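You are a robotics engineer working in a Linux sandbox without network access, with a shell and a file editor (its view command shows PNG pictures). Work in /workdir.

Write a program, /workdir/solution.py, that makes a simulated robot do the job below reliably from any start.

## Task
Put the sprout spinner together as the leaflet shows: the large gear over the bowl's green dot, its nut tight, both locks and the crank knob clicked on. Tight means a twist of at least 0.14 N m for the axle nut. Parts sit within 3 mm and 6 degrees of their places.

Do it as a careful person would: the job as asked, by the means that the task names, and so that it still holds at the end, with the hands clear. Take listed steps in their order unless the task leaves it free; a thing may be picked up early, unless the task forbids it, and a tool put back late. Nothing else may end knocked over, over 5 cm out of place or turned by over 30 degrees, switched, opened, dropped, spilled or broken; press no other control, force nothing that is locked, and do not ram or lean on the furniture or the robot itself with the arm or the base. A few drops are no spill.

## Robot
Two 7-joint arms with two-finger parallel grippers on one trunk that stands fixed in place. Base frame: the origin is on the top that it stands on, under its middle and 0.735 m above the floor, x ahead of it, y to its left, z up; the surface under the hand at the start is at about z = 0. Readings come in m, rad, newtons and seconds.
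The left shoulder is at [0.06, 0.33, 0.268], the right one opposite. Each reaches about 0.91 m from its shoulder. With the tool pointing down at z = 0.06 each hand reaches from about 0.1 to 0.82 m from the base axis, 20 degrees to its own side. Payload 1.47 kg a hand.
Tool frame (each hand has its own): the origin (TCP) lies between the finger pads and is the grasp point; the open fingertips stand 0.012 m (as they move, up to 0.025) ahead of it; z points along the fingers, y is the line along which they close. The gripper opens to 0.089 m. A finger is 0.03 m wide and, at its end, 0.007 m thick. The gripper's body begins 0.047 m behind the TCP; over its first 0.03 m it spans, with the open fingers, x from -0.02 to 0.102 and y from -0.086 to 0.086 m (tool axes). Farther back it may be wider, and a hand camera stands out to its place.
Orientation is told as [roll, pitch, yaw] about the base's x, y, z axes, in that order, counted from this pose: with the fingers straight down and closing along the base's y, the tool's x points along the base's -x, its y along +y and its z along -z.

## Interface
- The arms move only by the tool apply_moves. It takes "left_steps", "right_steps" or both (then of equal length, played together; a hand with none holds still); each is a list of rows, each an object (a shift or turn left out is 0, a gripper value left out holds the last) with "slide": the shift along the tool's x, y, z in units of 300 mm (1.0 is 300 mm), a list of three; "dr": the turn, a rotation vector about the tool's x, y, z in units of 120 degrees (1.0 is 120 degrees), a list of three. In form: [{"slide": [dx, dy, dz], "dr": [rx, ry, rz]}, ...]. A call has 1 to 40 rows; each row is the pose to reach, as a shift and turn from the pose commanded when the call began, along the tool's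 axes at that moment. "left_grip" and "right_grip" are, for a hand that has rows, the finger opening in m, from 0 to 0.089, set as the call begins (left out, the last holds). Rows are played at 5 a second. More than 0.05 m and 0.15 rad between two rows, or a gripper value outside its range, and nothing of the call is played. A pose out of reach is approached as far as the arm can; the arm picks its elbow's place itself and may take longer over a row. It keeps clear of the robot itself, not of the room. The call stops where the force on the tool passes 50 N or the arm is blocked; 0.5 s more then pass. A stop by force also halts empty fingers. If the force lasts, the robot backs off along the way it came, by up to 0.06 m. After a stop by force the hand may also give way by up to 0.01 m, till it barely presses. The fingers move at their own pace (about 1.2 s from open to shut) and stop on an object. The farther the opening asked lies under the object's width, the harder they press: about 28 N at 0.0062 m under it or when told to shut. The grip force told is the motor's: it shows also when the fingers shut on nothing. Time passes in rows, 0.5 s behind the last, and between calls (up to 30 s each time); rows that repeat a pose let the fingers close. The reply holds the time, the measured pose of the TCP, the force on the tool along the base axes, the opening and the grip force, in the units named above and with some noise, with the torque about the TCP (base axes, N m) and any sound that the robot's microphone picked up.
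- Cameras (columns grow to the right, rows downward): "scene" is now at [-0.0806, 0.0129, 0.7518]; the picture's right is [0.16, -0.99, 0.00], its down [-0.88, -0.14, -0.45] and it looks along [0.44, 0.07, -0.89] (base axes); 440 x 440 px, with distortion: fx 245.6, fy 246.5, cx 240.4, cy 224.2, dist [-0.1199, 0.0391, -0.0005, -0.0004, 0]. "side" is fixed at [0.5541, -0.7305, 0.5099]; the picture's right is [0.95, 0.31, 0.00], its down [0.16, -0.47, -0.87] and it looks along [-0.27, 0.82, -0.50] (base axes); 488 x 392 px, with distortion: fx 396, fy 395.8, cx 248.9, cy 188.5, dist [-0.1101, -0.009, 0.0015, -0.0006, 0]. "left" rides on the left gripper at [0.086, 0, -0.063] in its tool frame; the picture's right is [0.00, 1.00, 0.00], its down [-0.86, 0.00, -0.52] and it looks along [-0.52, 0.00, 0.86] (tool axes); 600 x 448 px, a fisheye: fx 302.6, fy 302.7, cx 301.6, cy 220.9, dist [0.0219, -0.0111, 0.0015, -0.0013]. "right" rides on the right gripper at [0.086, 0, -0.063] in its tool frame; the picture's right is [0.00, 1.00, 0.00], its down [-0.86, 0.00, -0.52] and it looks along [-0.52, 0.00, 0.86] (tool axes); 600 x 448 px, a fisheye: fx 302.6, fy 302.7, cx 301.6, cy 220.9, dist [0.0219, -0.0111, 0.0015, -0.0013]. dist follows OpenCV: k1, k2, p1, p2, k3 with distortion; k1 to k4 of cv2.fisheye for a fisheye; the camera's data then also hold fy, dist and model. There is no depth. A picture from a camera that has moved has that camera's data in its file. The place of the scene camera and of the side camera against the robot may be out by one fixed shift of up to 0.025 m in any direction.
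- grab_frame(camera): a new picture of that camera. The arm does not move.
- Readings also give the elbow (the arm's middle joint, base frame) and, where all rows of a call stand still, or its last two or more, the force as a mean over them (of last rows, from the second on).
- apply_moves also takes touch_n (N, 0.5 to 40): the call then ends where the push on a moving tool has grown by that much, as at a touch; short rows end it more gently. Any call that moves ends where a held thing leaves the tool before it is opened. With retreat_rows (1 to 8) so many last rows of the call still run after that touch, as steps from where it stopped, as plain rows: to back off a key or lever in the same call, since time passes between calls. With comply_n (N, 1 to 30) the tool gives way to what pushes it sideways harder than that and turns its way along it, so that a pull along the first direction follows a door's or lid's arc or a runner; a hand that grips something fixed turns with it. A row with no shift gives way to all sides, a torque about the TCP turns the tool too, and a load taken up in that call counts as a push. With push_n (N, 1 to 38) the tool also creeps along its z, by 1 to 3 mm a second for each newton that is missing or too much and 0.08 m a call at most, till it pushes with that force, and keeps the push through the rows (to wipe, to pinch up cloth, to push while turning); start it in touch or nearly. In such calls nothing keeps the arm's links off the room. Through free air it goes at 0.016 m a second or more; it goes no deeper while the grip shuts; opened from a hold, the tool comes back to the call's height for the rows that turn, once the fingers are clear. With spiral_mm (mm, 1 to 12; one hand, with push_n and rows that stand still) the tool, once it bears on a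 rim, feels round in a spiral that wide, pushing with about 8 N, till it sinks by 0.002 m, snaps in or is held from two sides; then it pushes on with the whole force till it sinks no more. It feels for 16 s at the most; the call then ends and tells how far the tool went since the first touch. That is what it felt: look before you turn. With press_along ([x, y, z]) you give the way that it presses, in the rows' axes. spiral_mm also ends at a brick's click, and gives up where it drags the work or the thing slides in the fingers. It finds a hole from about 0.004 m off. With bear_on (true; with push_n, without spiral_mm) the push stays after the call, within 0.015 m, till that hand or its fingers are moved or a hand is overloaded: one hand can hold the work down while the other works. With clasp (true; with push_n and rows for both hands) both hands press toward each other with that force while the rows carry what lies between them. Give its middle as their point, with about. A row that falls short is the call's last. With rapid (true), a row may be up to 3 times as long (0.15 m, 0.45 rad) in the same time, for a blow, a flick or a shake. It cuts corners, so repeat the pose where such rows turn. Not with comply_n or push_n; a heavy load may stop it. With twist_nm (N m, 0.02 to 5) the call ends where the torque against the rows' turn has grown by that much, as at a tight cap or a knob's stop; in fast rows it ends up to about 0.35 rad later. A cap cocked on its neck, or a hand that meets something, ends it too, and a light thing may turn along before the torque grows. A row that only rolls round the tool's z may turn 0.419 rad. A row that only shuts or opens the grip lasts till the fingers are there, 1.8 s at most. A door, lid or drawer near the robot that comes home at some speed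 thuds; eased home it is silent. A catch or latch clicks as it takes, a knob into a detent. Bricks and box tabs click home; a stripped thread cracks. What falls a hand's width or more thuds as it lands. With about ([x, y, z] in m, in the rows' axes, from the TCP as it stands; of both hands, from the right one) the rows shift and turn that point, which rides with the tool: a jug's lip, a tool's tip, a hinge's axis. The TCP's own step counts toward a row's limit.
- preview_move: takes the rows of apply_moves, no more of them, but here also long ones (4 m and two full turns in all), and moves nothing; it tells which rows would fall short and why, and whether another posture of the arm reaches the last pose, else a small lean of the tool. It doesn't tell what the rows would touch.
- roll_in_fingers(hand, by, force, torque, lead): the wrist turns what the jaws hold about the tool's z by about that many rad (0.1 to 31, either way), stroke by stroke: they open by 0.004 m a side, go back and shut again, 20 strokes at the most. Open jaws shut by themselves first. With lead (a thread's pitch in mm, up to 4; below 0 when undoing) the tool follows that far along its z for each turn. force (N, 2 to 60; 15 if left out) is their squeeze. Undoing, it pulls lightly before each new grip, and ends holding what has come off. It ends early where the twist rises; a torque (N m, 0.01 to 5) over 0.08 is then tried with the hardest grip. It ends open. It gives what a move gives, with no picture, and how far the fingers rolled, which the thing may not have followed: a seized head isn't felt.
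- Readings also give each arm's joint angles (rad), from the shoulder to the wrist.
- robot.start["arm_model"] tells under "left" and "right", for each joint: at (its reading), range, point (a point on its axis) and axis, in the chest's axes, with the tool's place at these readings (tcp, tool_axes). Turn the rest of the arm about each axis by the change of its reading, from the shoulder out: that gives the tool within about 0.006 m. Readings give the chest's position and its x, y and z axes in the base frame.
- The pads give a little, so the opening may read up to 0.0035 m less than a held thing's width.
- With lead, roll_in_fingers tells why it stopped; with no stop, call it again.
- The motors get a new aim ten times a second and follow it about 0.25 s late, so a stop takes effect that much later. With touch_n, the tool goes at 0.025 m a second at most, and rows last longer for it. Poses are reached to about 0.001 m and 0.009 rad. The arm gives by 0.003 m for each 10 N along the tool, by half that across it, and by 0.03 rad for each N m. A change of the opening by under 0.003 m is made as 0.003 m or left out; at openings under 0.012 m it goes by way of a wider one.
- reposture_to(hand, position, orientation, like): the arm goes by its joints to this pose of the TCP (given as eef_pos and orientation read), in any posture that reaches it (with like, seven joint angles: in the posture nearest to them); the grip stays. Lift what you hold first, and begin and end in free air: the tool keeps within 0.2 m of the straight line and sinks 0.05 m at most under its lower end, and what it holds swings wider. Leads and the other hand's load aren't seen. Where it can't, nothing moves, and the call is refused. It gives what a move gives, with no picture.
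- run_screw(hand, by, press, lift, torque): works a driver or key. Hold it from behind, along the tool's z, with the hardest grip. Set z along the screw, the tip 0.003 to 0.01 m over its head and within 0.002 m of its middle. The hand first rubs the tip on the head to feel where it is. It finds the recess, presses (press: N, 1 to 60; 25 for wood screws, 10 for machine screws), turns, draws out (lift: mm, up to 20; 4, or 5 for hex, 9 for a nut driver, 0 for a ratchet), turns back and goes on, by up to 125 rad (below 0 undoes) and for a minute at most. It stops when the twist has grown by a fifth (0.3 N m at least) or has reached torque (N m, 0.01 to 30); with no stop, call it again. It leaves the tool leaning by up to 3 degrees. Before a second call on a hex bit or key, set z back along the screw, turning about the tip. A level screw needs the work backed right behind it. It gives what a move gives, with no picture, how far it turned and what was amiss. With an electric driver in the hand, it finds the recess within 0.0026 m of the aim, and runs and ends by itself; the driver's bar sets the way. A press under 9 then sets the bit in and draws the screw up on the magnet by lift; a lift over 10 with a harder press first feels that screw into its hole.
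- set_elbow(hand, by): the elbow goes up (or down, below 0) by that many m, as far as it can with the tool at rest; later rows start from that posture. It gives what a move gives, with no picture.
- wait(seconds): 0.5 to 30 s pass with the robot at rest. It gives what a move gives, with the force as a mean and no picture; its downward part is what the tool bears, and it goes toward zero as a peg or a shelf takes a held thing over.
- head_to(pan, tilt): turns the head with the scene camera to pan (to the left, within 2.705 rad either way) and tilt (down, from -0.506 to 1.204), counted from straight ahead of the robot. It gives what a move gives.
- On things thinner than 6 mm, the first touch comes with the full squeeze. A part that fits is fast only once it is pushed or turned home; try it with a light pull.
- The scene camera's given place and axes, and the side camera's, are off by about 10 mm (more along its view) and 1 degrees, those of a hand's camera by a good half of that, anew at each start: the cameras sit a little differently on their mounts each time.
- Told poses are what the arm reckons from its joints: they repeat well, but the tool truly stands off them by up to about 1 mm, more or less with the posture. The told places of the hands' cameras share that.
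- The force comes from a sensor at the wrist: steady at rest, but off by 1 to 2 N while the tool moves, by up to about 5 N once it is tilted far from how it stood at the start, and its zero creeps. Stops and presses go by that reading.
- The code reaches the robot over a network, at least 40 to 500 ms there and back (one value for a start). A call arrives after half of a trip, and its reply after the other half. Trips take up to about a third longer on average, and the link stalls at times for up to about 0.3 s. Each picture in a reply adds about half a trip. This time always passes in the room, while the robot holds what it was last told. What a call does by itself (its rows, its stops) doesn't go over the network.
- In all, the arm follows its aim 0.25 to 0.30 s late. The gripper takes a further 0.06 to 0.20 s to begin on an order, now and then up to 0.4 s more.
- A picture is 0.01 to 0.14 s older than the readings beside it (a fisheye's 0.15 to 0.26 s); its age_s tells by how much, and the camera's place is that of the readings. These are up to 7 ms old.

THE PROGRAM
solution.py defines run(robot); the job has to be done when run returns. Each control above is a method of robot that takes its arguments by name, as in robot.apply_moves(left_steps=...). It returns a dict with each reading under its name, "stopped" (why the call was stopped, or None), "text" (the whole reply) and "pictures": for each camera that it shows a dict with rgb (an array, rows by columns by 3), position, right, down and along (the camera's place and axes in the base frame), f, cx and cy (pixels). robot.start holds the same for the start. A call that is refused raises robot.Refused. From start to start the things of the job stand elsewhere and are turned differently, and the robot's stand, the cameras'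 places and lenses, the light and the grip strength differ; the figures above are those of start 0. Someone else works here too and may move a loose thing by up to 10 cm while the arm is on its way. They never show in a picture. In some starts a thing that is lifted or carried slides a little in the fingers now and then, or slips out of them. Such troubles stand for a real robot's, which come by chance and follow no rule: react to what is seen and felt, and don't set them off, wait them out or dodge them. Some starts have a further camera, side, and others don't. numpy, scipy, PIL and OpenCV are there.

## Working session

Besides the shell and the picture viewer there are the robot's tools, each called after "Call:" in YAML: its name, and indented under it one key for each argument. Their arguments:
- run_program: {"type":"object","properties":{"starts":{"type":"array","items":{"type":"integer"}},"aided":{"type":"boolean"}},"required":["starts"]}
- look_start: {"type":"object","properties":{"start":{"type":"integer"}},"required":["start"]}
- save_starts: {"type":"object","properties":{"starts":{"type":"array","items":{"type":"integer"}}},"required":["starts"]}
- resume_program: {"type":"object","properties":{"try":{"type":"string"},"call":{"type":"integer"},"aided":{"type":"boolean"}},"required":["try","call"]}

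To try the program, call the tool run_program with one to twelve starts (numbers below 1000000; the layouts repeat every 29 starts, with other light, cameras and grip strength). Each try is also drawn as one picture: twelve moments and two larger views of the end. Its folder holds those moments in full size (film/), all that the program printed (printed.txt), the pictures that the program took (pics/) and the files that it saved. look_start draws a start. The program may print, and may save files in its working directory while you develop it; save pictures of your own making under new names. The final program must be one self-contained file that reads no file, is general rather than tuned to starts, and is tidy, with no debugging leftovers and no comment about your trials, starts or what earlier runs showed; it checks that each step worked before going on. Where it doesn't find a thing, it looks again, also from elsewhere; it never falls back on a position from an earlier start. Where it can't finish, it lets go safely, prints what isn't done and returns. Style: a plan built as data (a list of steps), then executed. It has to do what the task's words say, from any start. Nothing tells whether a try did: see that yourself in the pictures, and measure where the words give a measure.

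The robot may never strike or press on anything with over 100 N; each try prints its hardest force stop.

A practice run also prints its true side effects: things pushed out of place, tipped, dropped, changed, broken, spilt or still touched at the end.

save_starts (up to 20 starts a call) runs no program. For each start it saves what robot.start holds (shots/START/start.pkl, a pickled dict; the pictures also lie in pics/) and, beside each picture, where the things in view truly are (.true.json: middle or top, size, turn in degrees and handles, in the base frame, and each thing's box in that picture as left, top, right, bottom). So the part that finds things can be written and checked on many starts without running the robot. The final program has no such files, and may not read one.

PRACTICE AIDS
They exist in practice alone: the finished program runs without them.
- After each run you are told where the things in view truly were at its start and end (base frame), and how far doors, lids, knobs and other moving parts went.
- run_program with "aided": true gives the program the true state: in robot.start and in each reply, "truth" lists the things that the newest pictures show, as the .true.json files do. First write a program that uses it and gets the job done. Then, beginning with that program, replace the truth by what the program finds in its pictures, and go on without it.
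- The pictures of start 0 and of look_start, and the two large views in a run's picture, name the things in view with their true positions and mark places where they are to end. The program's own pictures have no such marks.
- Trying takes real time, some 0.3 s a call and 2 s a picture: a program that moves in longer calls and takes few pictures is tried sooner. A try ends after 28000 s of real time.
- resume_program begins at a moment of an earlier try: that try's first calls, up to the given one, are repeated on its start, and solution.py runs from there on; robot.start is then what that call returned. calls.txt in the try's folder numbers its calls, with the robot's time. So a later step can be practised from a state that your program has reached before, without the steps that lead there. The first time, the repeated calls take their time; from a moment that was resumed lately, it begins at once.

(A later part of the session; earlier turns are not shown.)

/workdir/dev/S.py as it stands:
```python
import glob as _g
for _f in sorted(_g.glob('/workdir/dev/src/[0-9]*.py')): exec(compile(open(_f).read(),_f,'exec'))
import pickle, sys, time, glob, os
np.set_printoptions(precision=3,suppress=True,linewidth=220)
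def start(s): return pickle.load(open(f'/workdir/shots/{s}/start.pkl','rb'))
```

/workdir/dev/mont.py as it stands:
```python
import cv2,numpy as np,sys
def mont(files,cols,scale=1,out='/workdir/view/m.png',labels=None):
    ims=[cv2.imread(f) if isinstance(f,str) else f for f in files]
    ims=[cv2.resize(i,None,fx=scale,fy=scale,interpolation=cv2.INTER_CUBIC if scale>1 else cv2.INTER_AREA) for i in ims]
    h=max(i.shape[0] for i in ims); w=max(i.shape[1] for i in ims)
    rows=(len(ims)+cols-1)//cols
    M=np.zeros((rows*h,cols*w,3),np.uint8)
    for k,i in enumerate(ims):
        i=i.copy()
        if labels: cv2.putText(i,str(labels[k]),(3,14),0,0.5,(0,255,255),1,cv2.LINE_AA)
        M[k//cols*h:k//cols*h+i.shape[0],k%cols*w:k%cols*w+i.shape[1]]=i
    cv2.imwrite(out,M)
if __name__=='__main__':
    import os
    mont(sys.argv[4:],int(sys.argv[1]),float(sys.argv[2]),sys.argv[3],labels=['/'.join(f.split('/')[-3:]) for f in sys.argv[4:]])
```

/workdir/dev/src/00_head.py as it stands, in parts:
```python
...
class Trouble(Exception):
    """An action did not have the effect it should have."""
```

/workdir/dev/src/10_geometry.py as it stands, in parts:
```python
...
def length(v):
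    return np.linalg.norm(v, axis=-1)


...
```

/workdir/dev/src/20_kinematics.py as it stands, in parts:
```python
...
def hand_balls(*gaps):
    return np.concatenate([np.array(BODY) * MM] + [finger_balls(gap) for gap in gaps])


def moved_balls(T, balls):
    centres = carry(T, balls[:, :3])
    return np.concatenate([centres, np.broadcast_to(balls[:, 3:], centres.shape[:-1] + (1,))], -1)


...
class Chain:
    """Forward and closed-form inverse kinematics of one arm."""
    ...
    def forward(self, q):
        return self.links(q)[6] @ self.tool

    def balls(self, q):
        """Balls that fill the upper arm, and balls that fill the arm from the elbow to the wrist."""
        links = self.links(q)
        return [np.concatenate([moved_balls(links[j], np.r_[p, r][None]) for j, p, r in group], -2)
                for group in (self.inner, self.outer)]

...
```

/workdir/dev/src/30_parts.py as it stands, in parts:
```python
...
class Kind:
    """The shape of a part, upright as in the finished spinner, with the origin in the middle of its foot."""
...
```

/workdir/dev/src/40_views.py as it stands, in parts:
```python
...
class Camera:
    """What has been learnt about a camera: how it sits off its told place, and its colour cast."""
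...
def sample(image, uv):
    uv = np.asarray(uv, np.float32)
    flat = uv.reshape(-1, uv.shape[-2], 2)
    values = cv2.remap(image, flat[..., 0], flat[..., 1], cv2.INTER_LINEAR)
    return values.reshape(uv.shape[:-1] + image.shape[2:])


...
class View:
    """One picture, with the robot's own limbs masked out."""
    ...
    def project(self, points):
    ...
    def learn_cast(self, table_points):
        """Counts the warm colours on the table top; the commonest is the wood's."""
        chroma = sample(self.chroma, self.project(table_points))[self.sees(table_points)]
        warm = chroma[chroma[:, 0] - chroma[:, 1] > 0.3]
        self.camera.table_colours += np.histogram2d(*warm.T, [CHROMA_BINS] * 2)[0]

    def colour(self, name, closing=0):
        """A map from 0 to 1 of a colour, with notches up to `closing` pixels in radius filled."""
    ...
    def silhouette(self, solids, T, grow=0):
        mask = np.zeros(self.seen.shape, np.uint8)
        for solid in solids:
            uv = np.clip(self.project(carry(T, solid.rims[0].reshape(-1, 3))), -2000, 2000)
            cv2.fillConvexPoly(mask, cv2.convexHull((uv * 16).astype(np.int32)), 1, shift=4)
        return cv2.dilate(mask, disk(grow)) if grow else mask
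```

View /workdir/view/m.png

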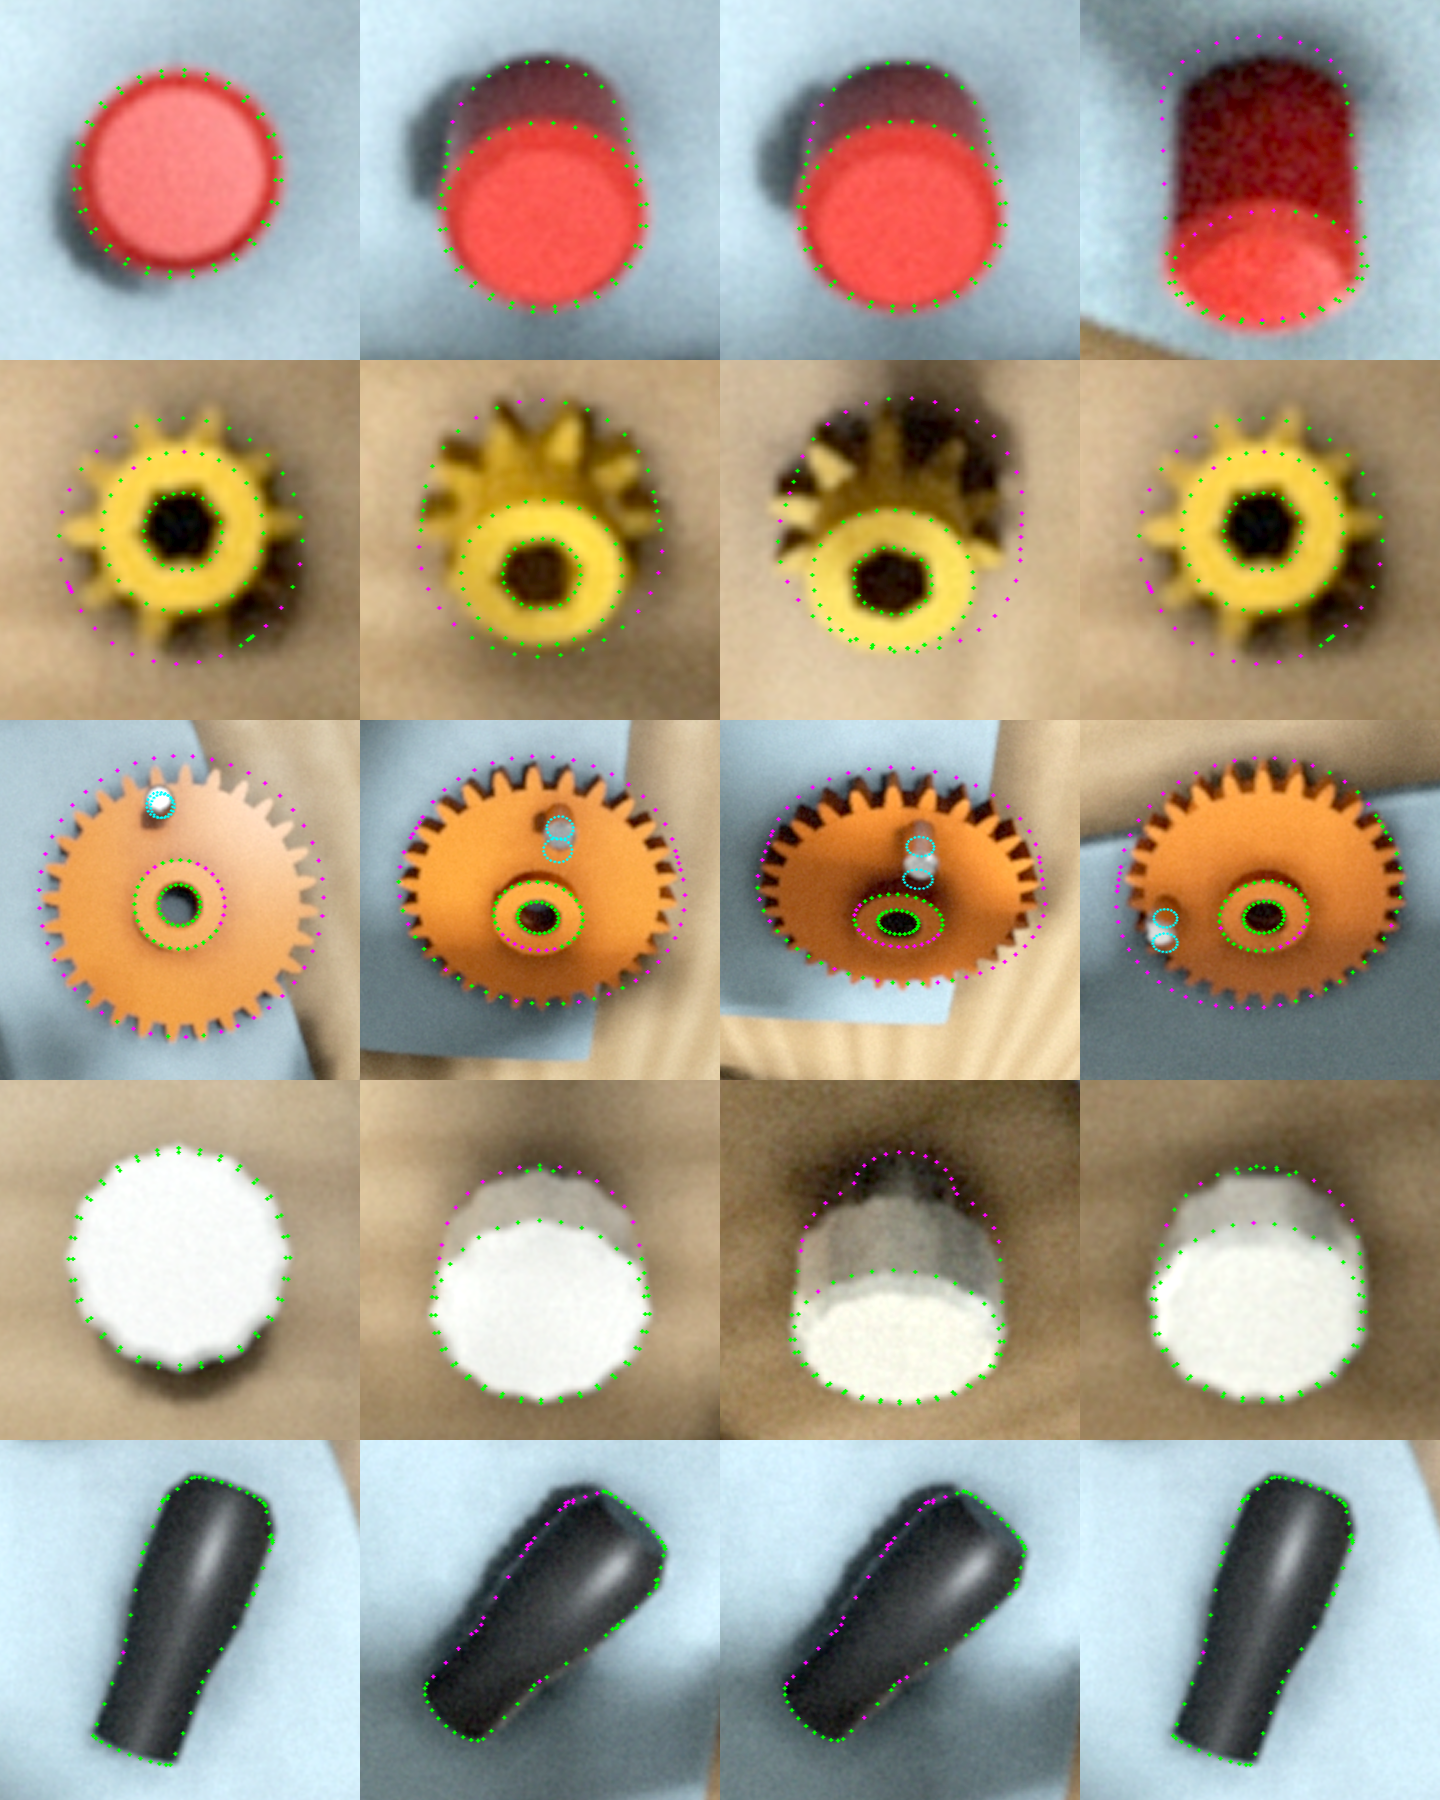

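```bash
cd /workdir/dev/src
cat > 60_room.py <<'E'
# ---------------------------------------------------------------- the room

CELL = 0.01
CORNER = np.array([-0.5, -1.2, 0])
GROUND = np.moveaxis(np.indices((140, 240, 1))[..., 0], 0, -1) * CELL + CORNER
WORK_STRIP = GROUND[(abs(GROUND[..., 0] - 0.3) < 0.2) & (abs(GROUND[..., 1]) < 0.7)]
TALLEST = 0.29
FAR = 0.08

BOARD = Kind('board', 'board', (rod(0, 10, 0.5, core=(149.5, 134.5)),))
FLANGE = Kind('flange', 'white', (rod(0, 14, 67),))
POLE = Kind('pole', 'black', (rod(0, 130, 50), rod(50, 130, 1, core=(110, 28)), rod(130, 800, 35, 120, at=(-20, 0))))


def cell_of(points):
    return (points - CORNER) / CELL


def hull_mask(cells):
    mask = np.zeros(GROUND.shape[:2], np.uint8)
    cv2.fillConvexPoly(mask, cv2.convexHull(np.int32(cells[:, ::-1])), 1)
    return mask > 0


class Room:
    """What stands on and round the table besides the parts, carved out along the lines of sight to bare table."""

    def __init__(self, views, things, bases):
        bare, seen = [], []
        for view in views:
            known = sum(view.silhouette(t.kind.solids, t.pose, 5) for t in things) > 0
            uv = view.project(GROUND)
            seen.append(sample(view.seen, uv) > 0.99)
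            bare.append(seen[-1] & (sample(np.maximum(view.colour('wood') + view.colour('board'), known), uv) > 0.4))
        table = ndimage.binary_opening(ndimage.binary_closing(2 * np.sum(bare, 0) > np.sum(seen, 0)), iterations=2)
        table &= GROUND[..., 0] > 0.05
        patches, count = ndimage.label(table)
        sizes = np.bincount(patches.ravel())
        self.table = table & (sizes > 0.2 * sizes[1:].max(initial=0))[patches]
        if not count:
            raise Trouble('the table is not in view')
        behind = GROUND[..., 0] < 0.14
        inside = hull_mask(np.argwhere(self.table))
        inside[behind] = np.broadcast_to(inside[round(cell_of(0.2 * X)[0])], inside.shape)[behind]
        for base in bases:
            inside |= length((GROUND - base)[..., :2]) < 0.15
        heights = np.where(self.table | behind, 0, TALLEST)
        for view, mask in zip(views, bare):
            landings = (mask & self.table).astype(np.float32)
            for z in np.arange(0.02, min(TALLEST, view.eye[2] - 0.05), 0.02):
                landing = view.eye + (GROUND + z * Z - view.eye) * view.eye[2] / (view.eye[2] - z)
                heights = np.where(sample(landings, cell_of(landing)[..., 1::-1]) > 0.99, np.minimum(heights, z), heights)
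        self.heights = np.where(inside, ndimage.grey_closing(ndimage.grey_opening(heights, 2), 3), 1.0)
        levels = np.arange(0, TALLEST + FAR, CELL)
        self.field = (ndimage.distance_transform_edt(self.heights[..., None] <= levels) - 0.5) * CELL

    def distance(self, points):
        return ndimage.map_coordinates(self.field, np.moveaxis(cell_of(points), -1, 0), order=1, mode='nearest')
E
cd ..; cat > t11.py <<'E'
from S import *
from mont import mont
def rpy(r): return Rotation.from_euler('xyz',r).as_matrix()@FINGERS_DOWN
def startviews(s):
    st=start(s); B=[]
    for h in('left','right'):
        c=Chain(st['arm_model'][h],st['chest position'],st['chest axes']); q=np.array(st[h+'_joint angles'])
        B+=[*c.balls(q),c.column,moved_balls(c.forward(q),hand_balls(WIDEST))]
    vs={n:View(p,Camera(),np.concatenate(B)) for n,p in st['pictures'].items()}
    for v in vs.values(): v.learn_cast(WORK_STRIP)
    return vs
def show_room(r,k=2):
    im=cv2.applyColorMap(np.uint8(np.clip(r.heights/.35,0,1)*255),cv2.COLORMAP_VIRIDIS); im[r.table]=(120,160,200)
    return cv2.resize(im[::-1,::-1][:110],None,fx=k,fy=k,interpolation=cv2.INTER_NEAREST)
if __name__=='__main__':
    ims=[]
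    for s in range(29):
        vs=startviews(s); t=time.time(); r=Room(list(vs.values()),[],[np.array([.06,.33,0]),np.array([.06,-.33,0])])
        print(s,{n:v.camera.cast for n,v in vs.items()},round(time.time()-t,2)); ims.append(show_room(r))
    mont(ims,4,labels=list(range(29)))
E
python3 t11.py
```

```text
0 {'scene': array([-0.04, -0.08]), 'right': array([-0.02, -0.08]), 'left': array([ 0. , -0.1]), 'side': array([-0.02, -0.1 ])} 0.33
1 {'scene': array([ 0.06, -0.08]), 'right': array([-0.02, -0.04]), 'left': array([-0.02, -0.02]), 'side': array([-0.04, -0.02])} 0.29
2 {'scene': array([ 0.06, -0.18]), 'right': array([ 0.02, -0.16]), 'left': array([ 0.1 , -0.22]), 'side': array([ 0.02, -0.16])} 0.29
3 {'scene': array([ 0.  , -0.06]), 'right': array([-0.02, -0.08]), 'left': array([ 0.  , -0.06]), 'side': array([-0.02, -0.04])} 0.28
4 {'scene': array([-0.02, -0.12]), 'right': array([ 0.04, -0.14]), 'left': array([ 0.02, -0.12]), 'side': array([ 0.  , -0.12])} 0.28
5 {'scene': array([ 0.02, -0.06]), 'right': array([ 0.02, -0.06]), 'left': array([ 0.04, -0.08]), 'side': array([-0.04,  0.  ])} 0.28
6 {'scene': array([-0.02, -0.08]), 'right': array([-0.06, -0.02]), 'left': array([ 0.02, -0.12]), 'side': array([ 0.  , -0.08])} 0.28
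7 {'scene': array([ 0.02, -0.08]), 'right': array([ 0.  , -0.08]), 'left': array([ 0.02, -0.1 ]), 'side': array([ 0.  , -0.06])} 0.3
8 {'scene': array([-0.08, -0.02]), 'right': array([-0.02, -0.08]), 'left': array([-0.04, -0.06]), 'side': array([ 0.  , -0.08])} 0.31
9 {'scene': array([ 0.04, -0.2 ]), 'right': array([ 0.08, -0.22]), 'left': array([ 0.06, -0.24]), 'side': array([-0.02, -0.16])} 0.27
10 {'scene': array([ 0.  , -0.04]), 'right': array([ 0.02, -0.06]), 'left': array([ 0.  , -0.04]), 'side': array([ 0.02, -0.04])} 0.26
11 {'scene': array([ 0.04, -0.16]), 'right': array([ 0.02, -0.1 ]), 'left': array([ 0.08, -0.18]), 'side': array([ 0.06, -0.14])} 0.27
12 {'scene': array([ 0. , -0.1]), 'right': array([ 0.02, -0.1 ]), 'left': array([ 0.  , -0.08]), 'side': array([-0.02, -0.08])} 0.28
13 {'scene': array([ 0. , -0.1]), 'right': array([ 0.06, -0.14]), 'left': array([ 0.06, -0.14]), 'side': array([-0.02, -0.1 ])} 0.28
14 {'scene': array([ 0.  , -0.08]), 'right': array([ 0.04, -0.12]), 'left': array([ 0.02, -0.12]), 'side': array([ 0.04, -0.12])} 0.28
15 {'scene': array([-0.02, -0.06]), 'right': array([ 0.  , -0.06]), 'left': array([ 0.02, -0.08]), 'side': array([-0.06, -0.02])} 0.28
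16 {'scene': array([-0.1 , -0.02]), 'right': array([-0.04, -0.04]), 'left': array([-0.02, -0.08]), 'side': array([-0.08, -0.04])} 0.31
17 {'scene': array([ 0.1 , -0.18]), 'right': array([ 0.04, -0.14]), 'left': array([ 0.02, -0.14]), 'side': array([ 0.02, -0.1 ])} 0.29
18 {'scene': array([-0.04,  0.02]), 'right': array([-0.02,  0.  ]), 'left': array([-0.02, -0.02]), 'side': array([ 0.  , -0.06])} 0.29
19 {'scene': array([ 0. , -0.1]), 'right': array([-0.02, -0.06]), 'left': array([-0.02, -0.04]), 'side': array([-0.02, -0.06])} 0.29
20 {'scene': array([ 0.02, -0.16]), 'right': array([-0.02, -0.06]), 'left': array([ 0.02, -0.12]), 'side': array([ 0.02, -0.1 ])} 0.29
21 {'scene': array([ 0. , -0.1]), 'right': array([ 0.  , -0.08]), 'left': array([ 0.04, -0.14]), 'side': array([-0.02, -0.1 ])} 0.28
22 {'scene': array([ 0.  , -0.12]), 'right': array([-0.08, -0.08]), 'left': array([ 0.  , -0.12]), 'side': array([-0.04, -0.12])} 0.29
23 {'scene': array([ 0.02, -0.12]), 'right': array([ 0.  , -0.12]), 'left': array([ 0.  , -0.14]), 'side': array([ 0.02, -0.12])} 0.28
24 {'scene': array([ 0.04, -0.12]), 'right': array([ 0.1 , -0.14]), 'left': array([ 0.1 , -0.16]), 'side': array([ 0.02, -0.1 ])} 0.31
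25 {'scene': array([ 0.02, -0.1 ]), 'right': array([ 0.06, -0.1 ]), 'left': array([ 0.  , -0.04]), 'side': array([-0.02, -0.06])} 0.27
26 {'scene': array([-0.04, -0.02]), 'right': array([-0.04, -0.04]), 'left': array([-0.04, -0.04]), 'side': array([-0.04,  0.  ])} 0.28
27 {'scene': array([ 0.02, -0.14]), 'right': array([ 0.  , -0.14]), 'left': array([ 0.02, -0.16]), 'side': array([ 0.04, -0.16])} 0.27
28 {'scene': array([-0.02, -0.08]), 'right': array([ 0.  , -0.08]), 'left': array([ 0.06, -0.14]), 'side': array([ 0.02, -0.14])} 0.28
```

View /workdir/view/m.png

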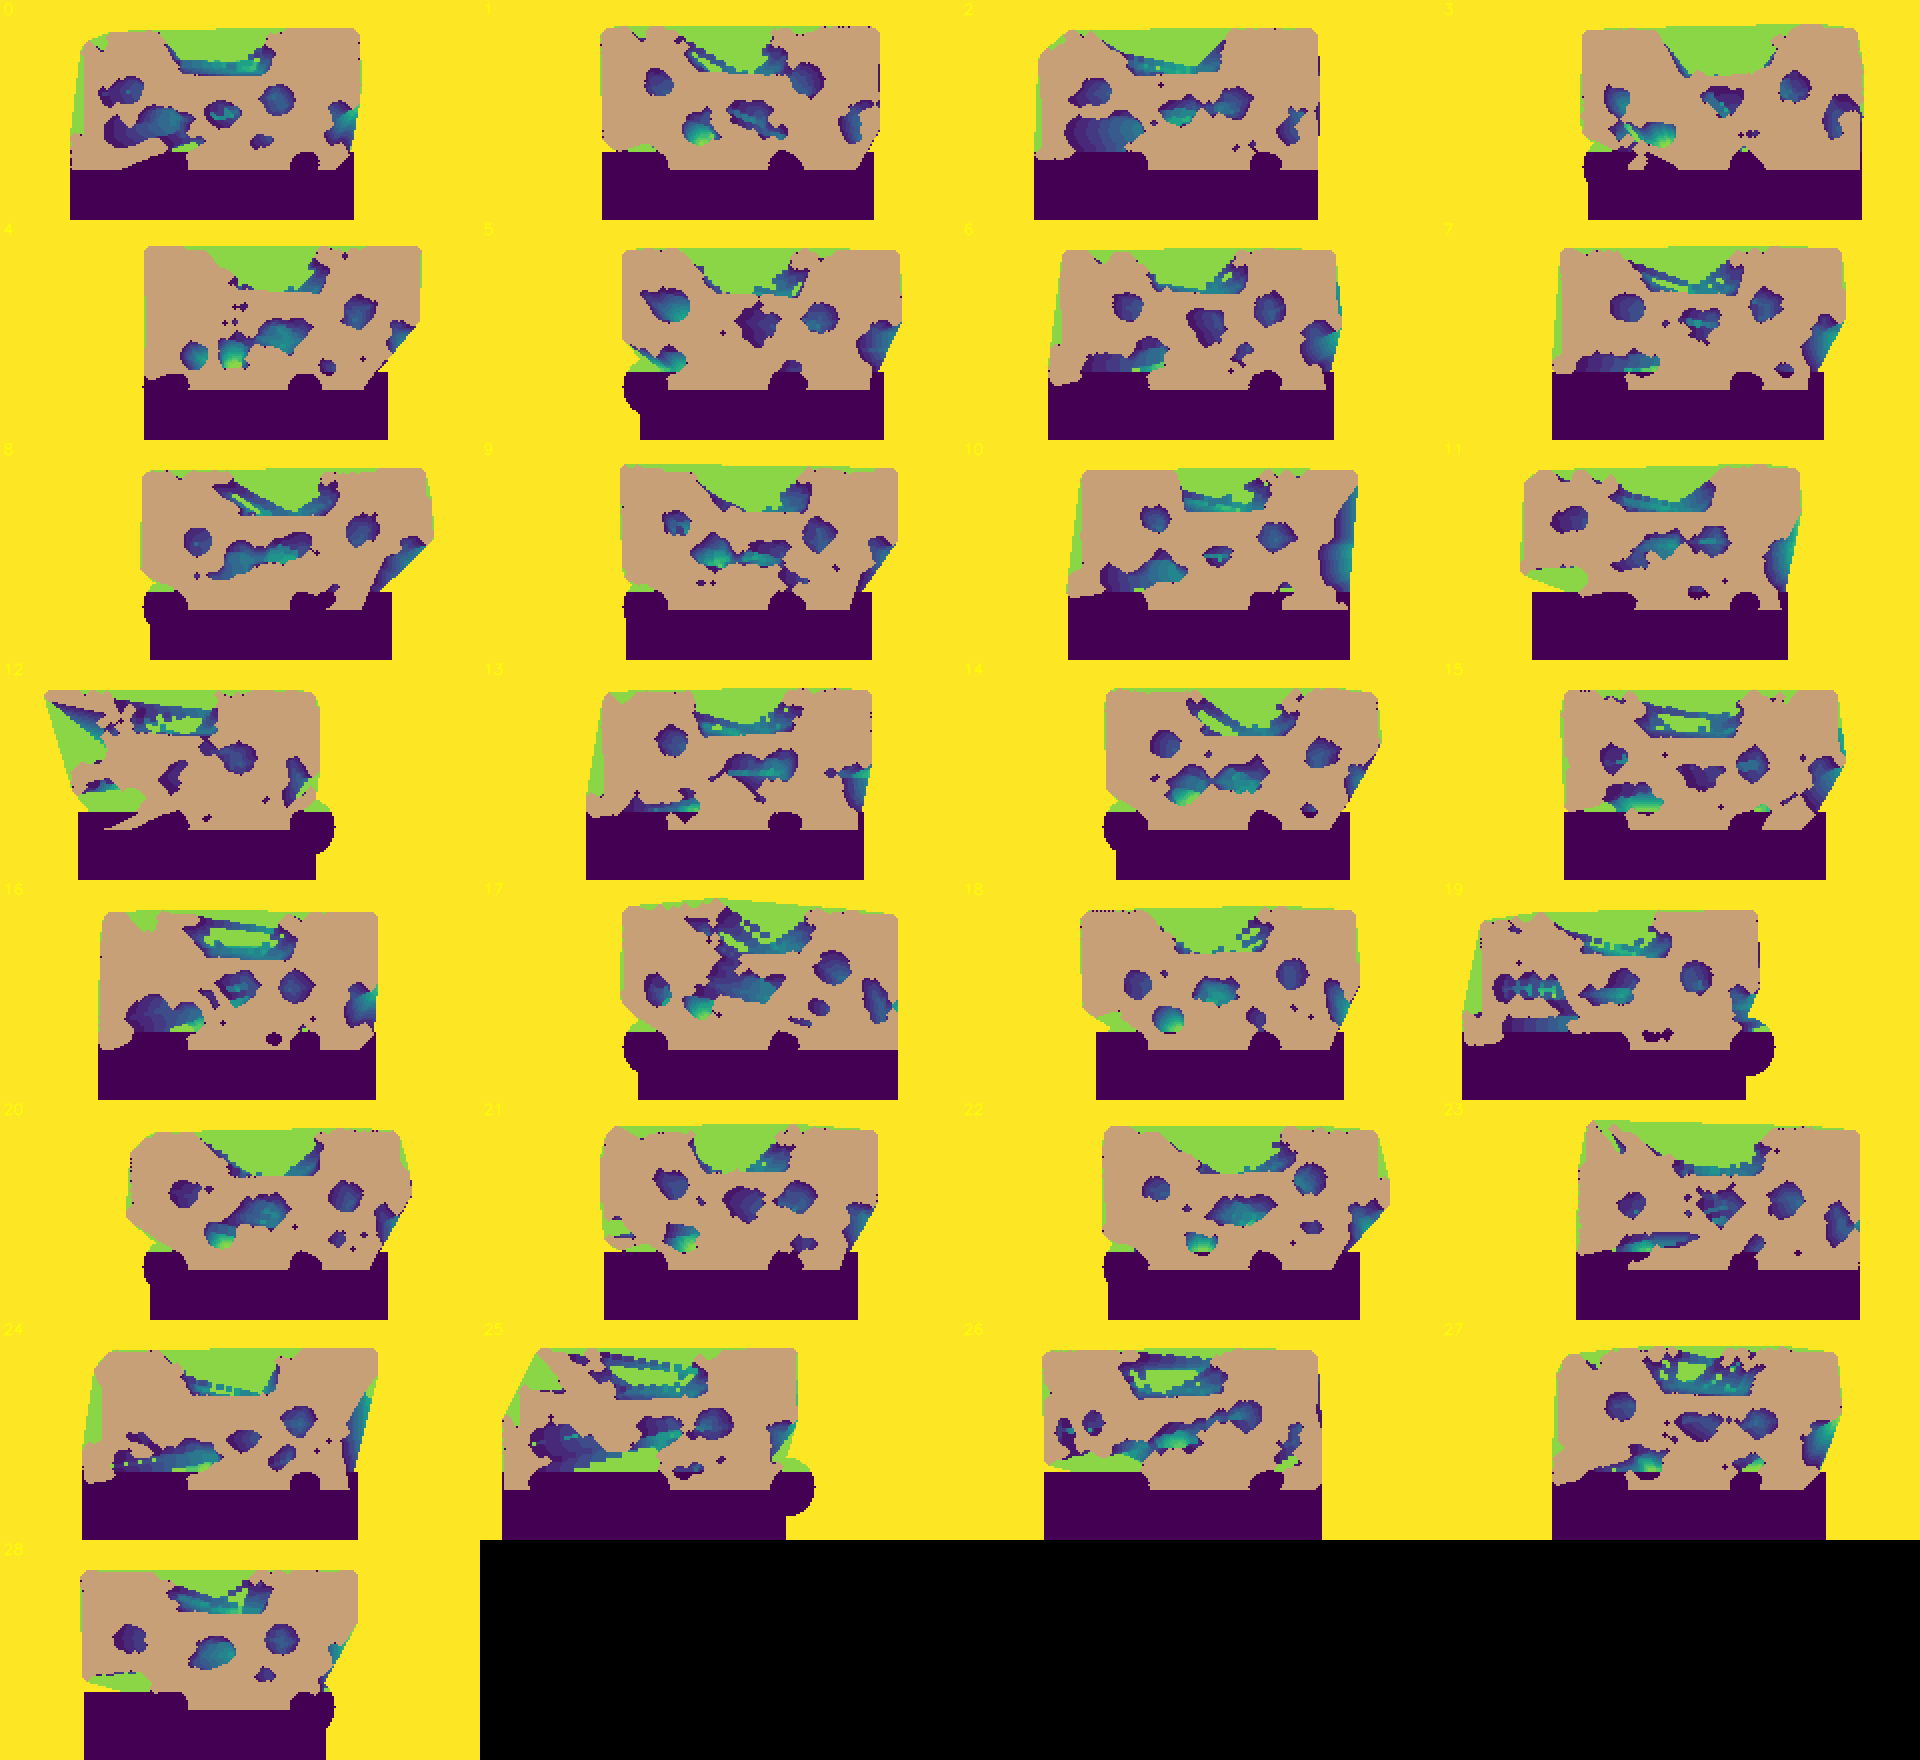

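```bash
cd /workdir; df -h . | tail -1; ls runs/016_start0 runs/016_start0/pics | head -50; cat runs/016_start0/pics/$(ls runs/016_start0/pics | grep json | head -1); du -sh runs; grep -a "err" runs/016_start0/printed.txt | sed 's/.*\(t=[0-9.]*\).*err/\1/' | head -30
```

```text
/dev/vda        252G  1.9G   80G   3% /
runs/016_start0:
calls.txt
film
film.png
knob2_held.pkl
knob2_pre.pkl
knob_after.pkl
knob_held.pkl
knob_over.pkl
knob_pre.pkl
knob_touch.pkl
pics
printed.txt
solution.py

runs/016_start0/pics:
248_right.json
248_right.png
251_right.json
251_right.png
253_scene.json
253_scene.png
257_right.json
257_right.png
259_right.json
259_right.png
262_right.json
262_right.png
263_scene.json
263_scene.png
266_scene.json
266_scene.png
269_right.json
269_right.png
272_right.json
272_right.png
274_scene.json
274_scene.png
{"position": [0.2732, -0.158, 0.123], "right": [0.7441, -0.668, 0.0041], "down": [-0.4204, -0.4634, 0.7801], "along": [-0.5192, -0.5823, -0.6257], "f": 302.6, "cx": 301.6, "cy": 220.9, "fy": 302.7, "dist": [0.0219, -0.0111, 0.0015, -0.0013], "model": "fisheye", "age_s": 0.188}309M	runs
t=430.9 [-0.6 -0.4 -0.4]
t=435.8 [ 0.8 -0.1 -0.1]
t=439.0 [-0.5 -0.   0. ]
t=442.7 [ 0.2 -0.1 -0.4]
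t=444.4 [-1.1 -0.2  0.3]
t=447.9 [0.7 0.2 4. ]
t=457.6 [-0.1  0.  -0.6]
t=458.7 [-0.1 -0.3 -0.4]
t=463.9 [ 0.3 -0.6  0.5]
t=467.1 [-0.3  1.1 -0.2]
```

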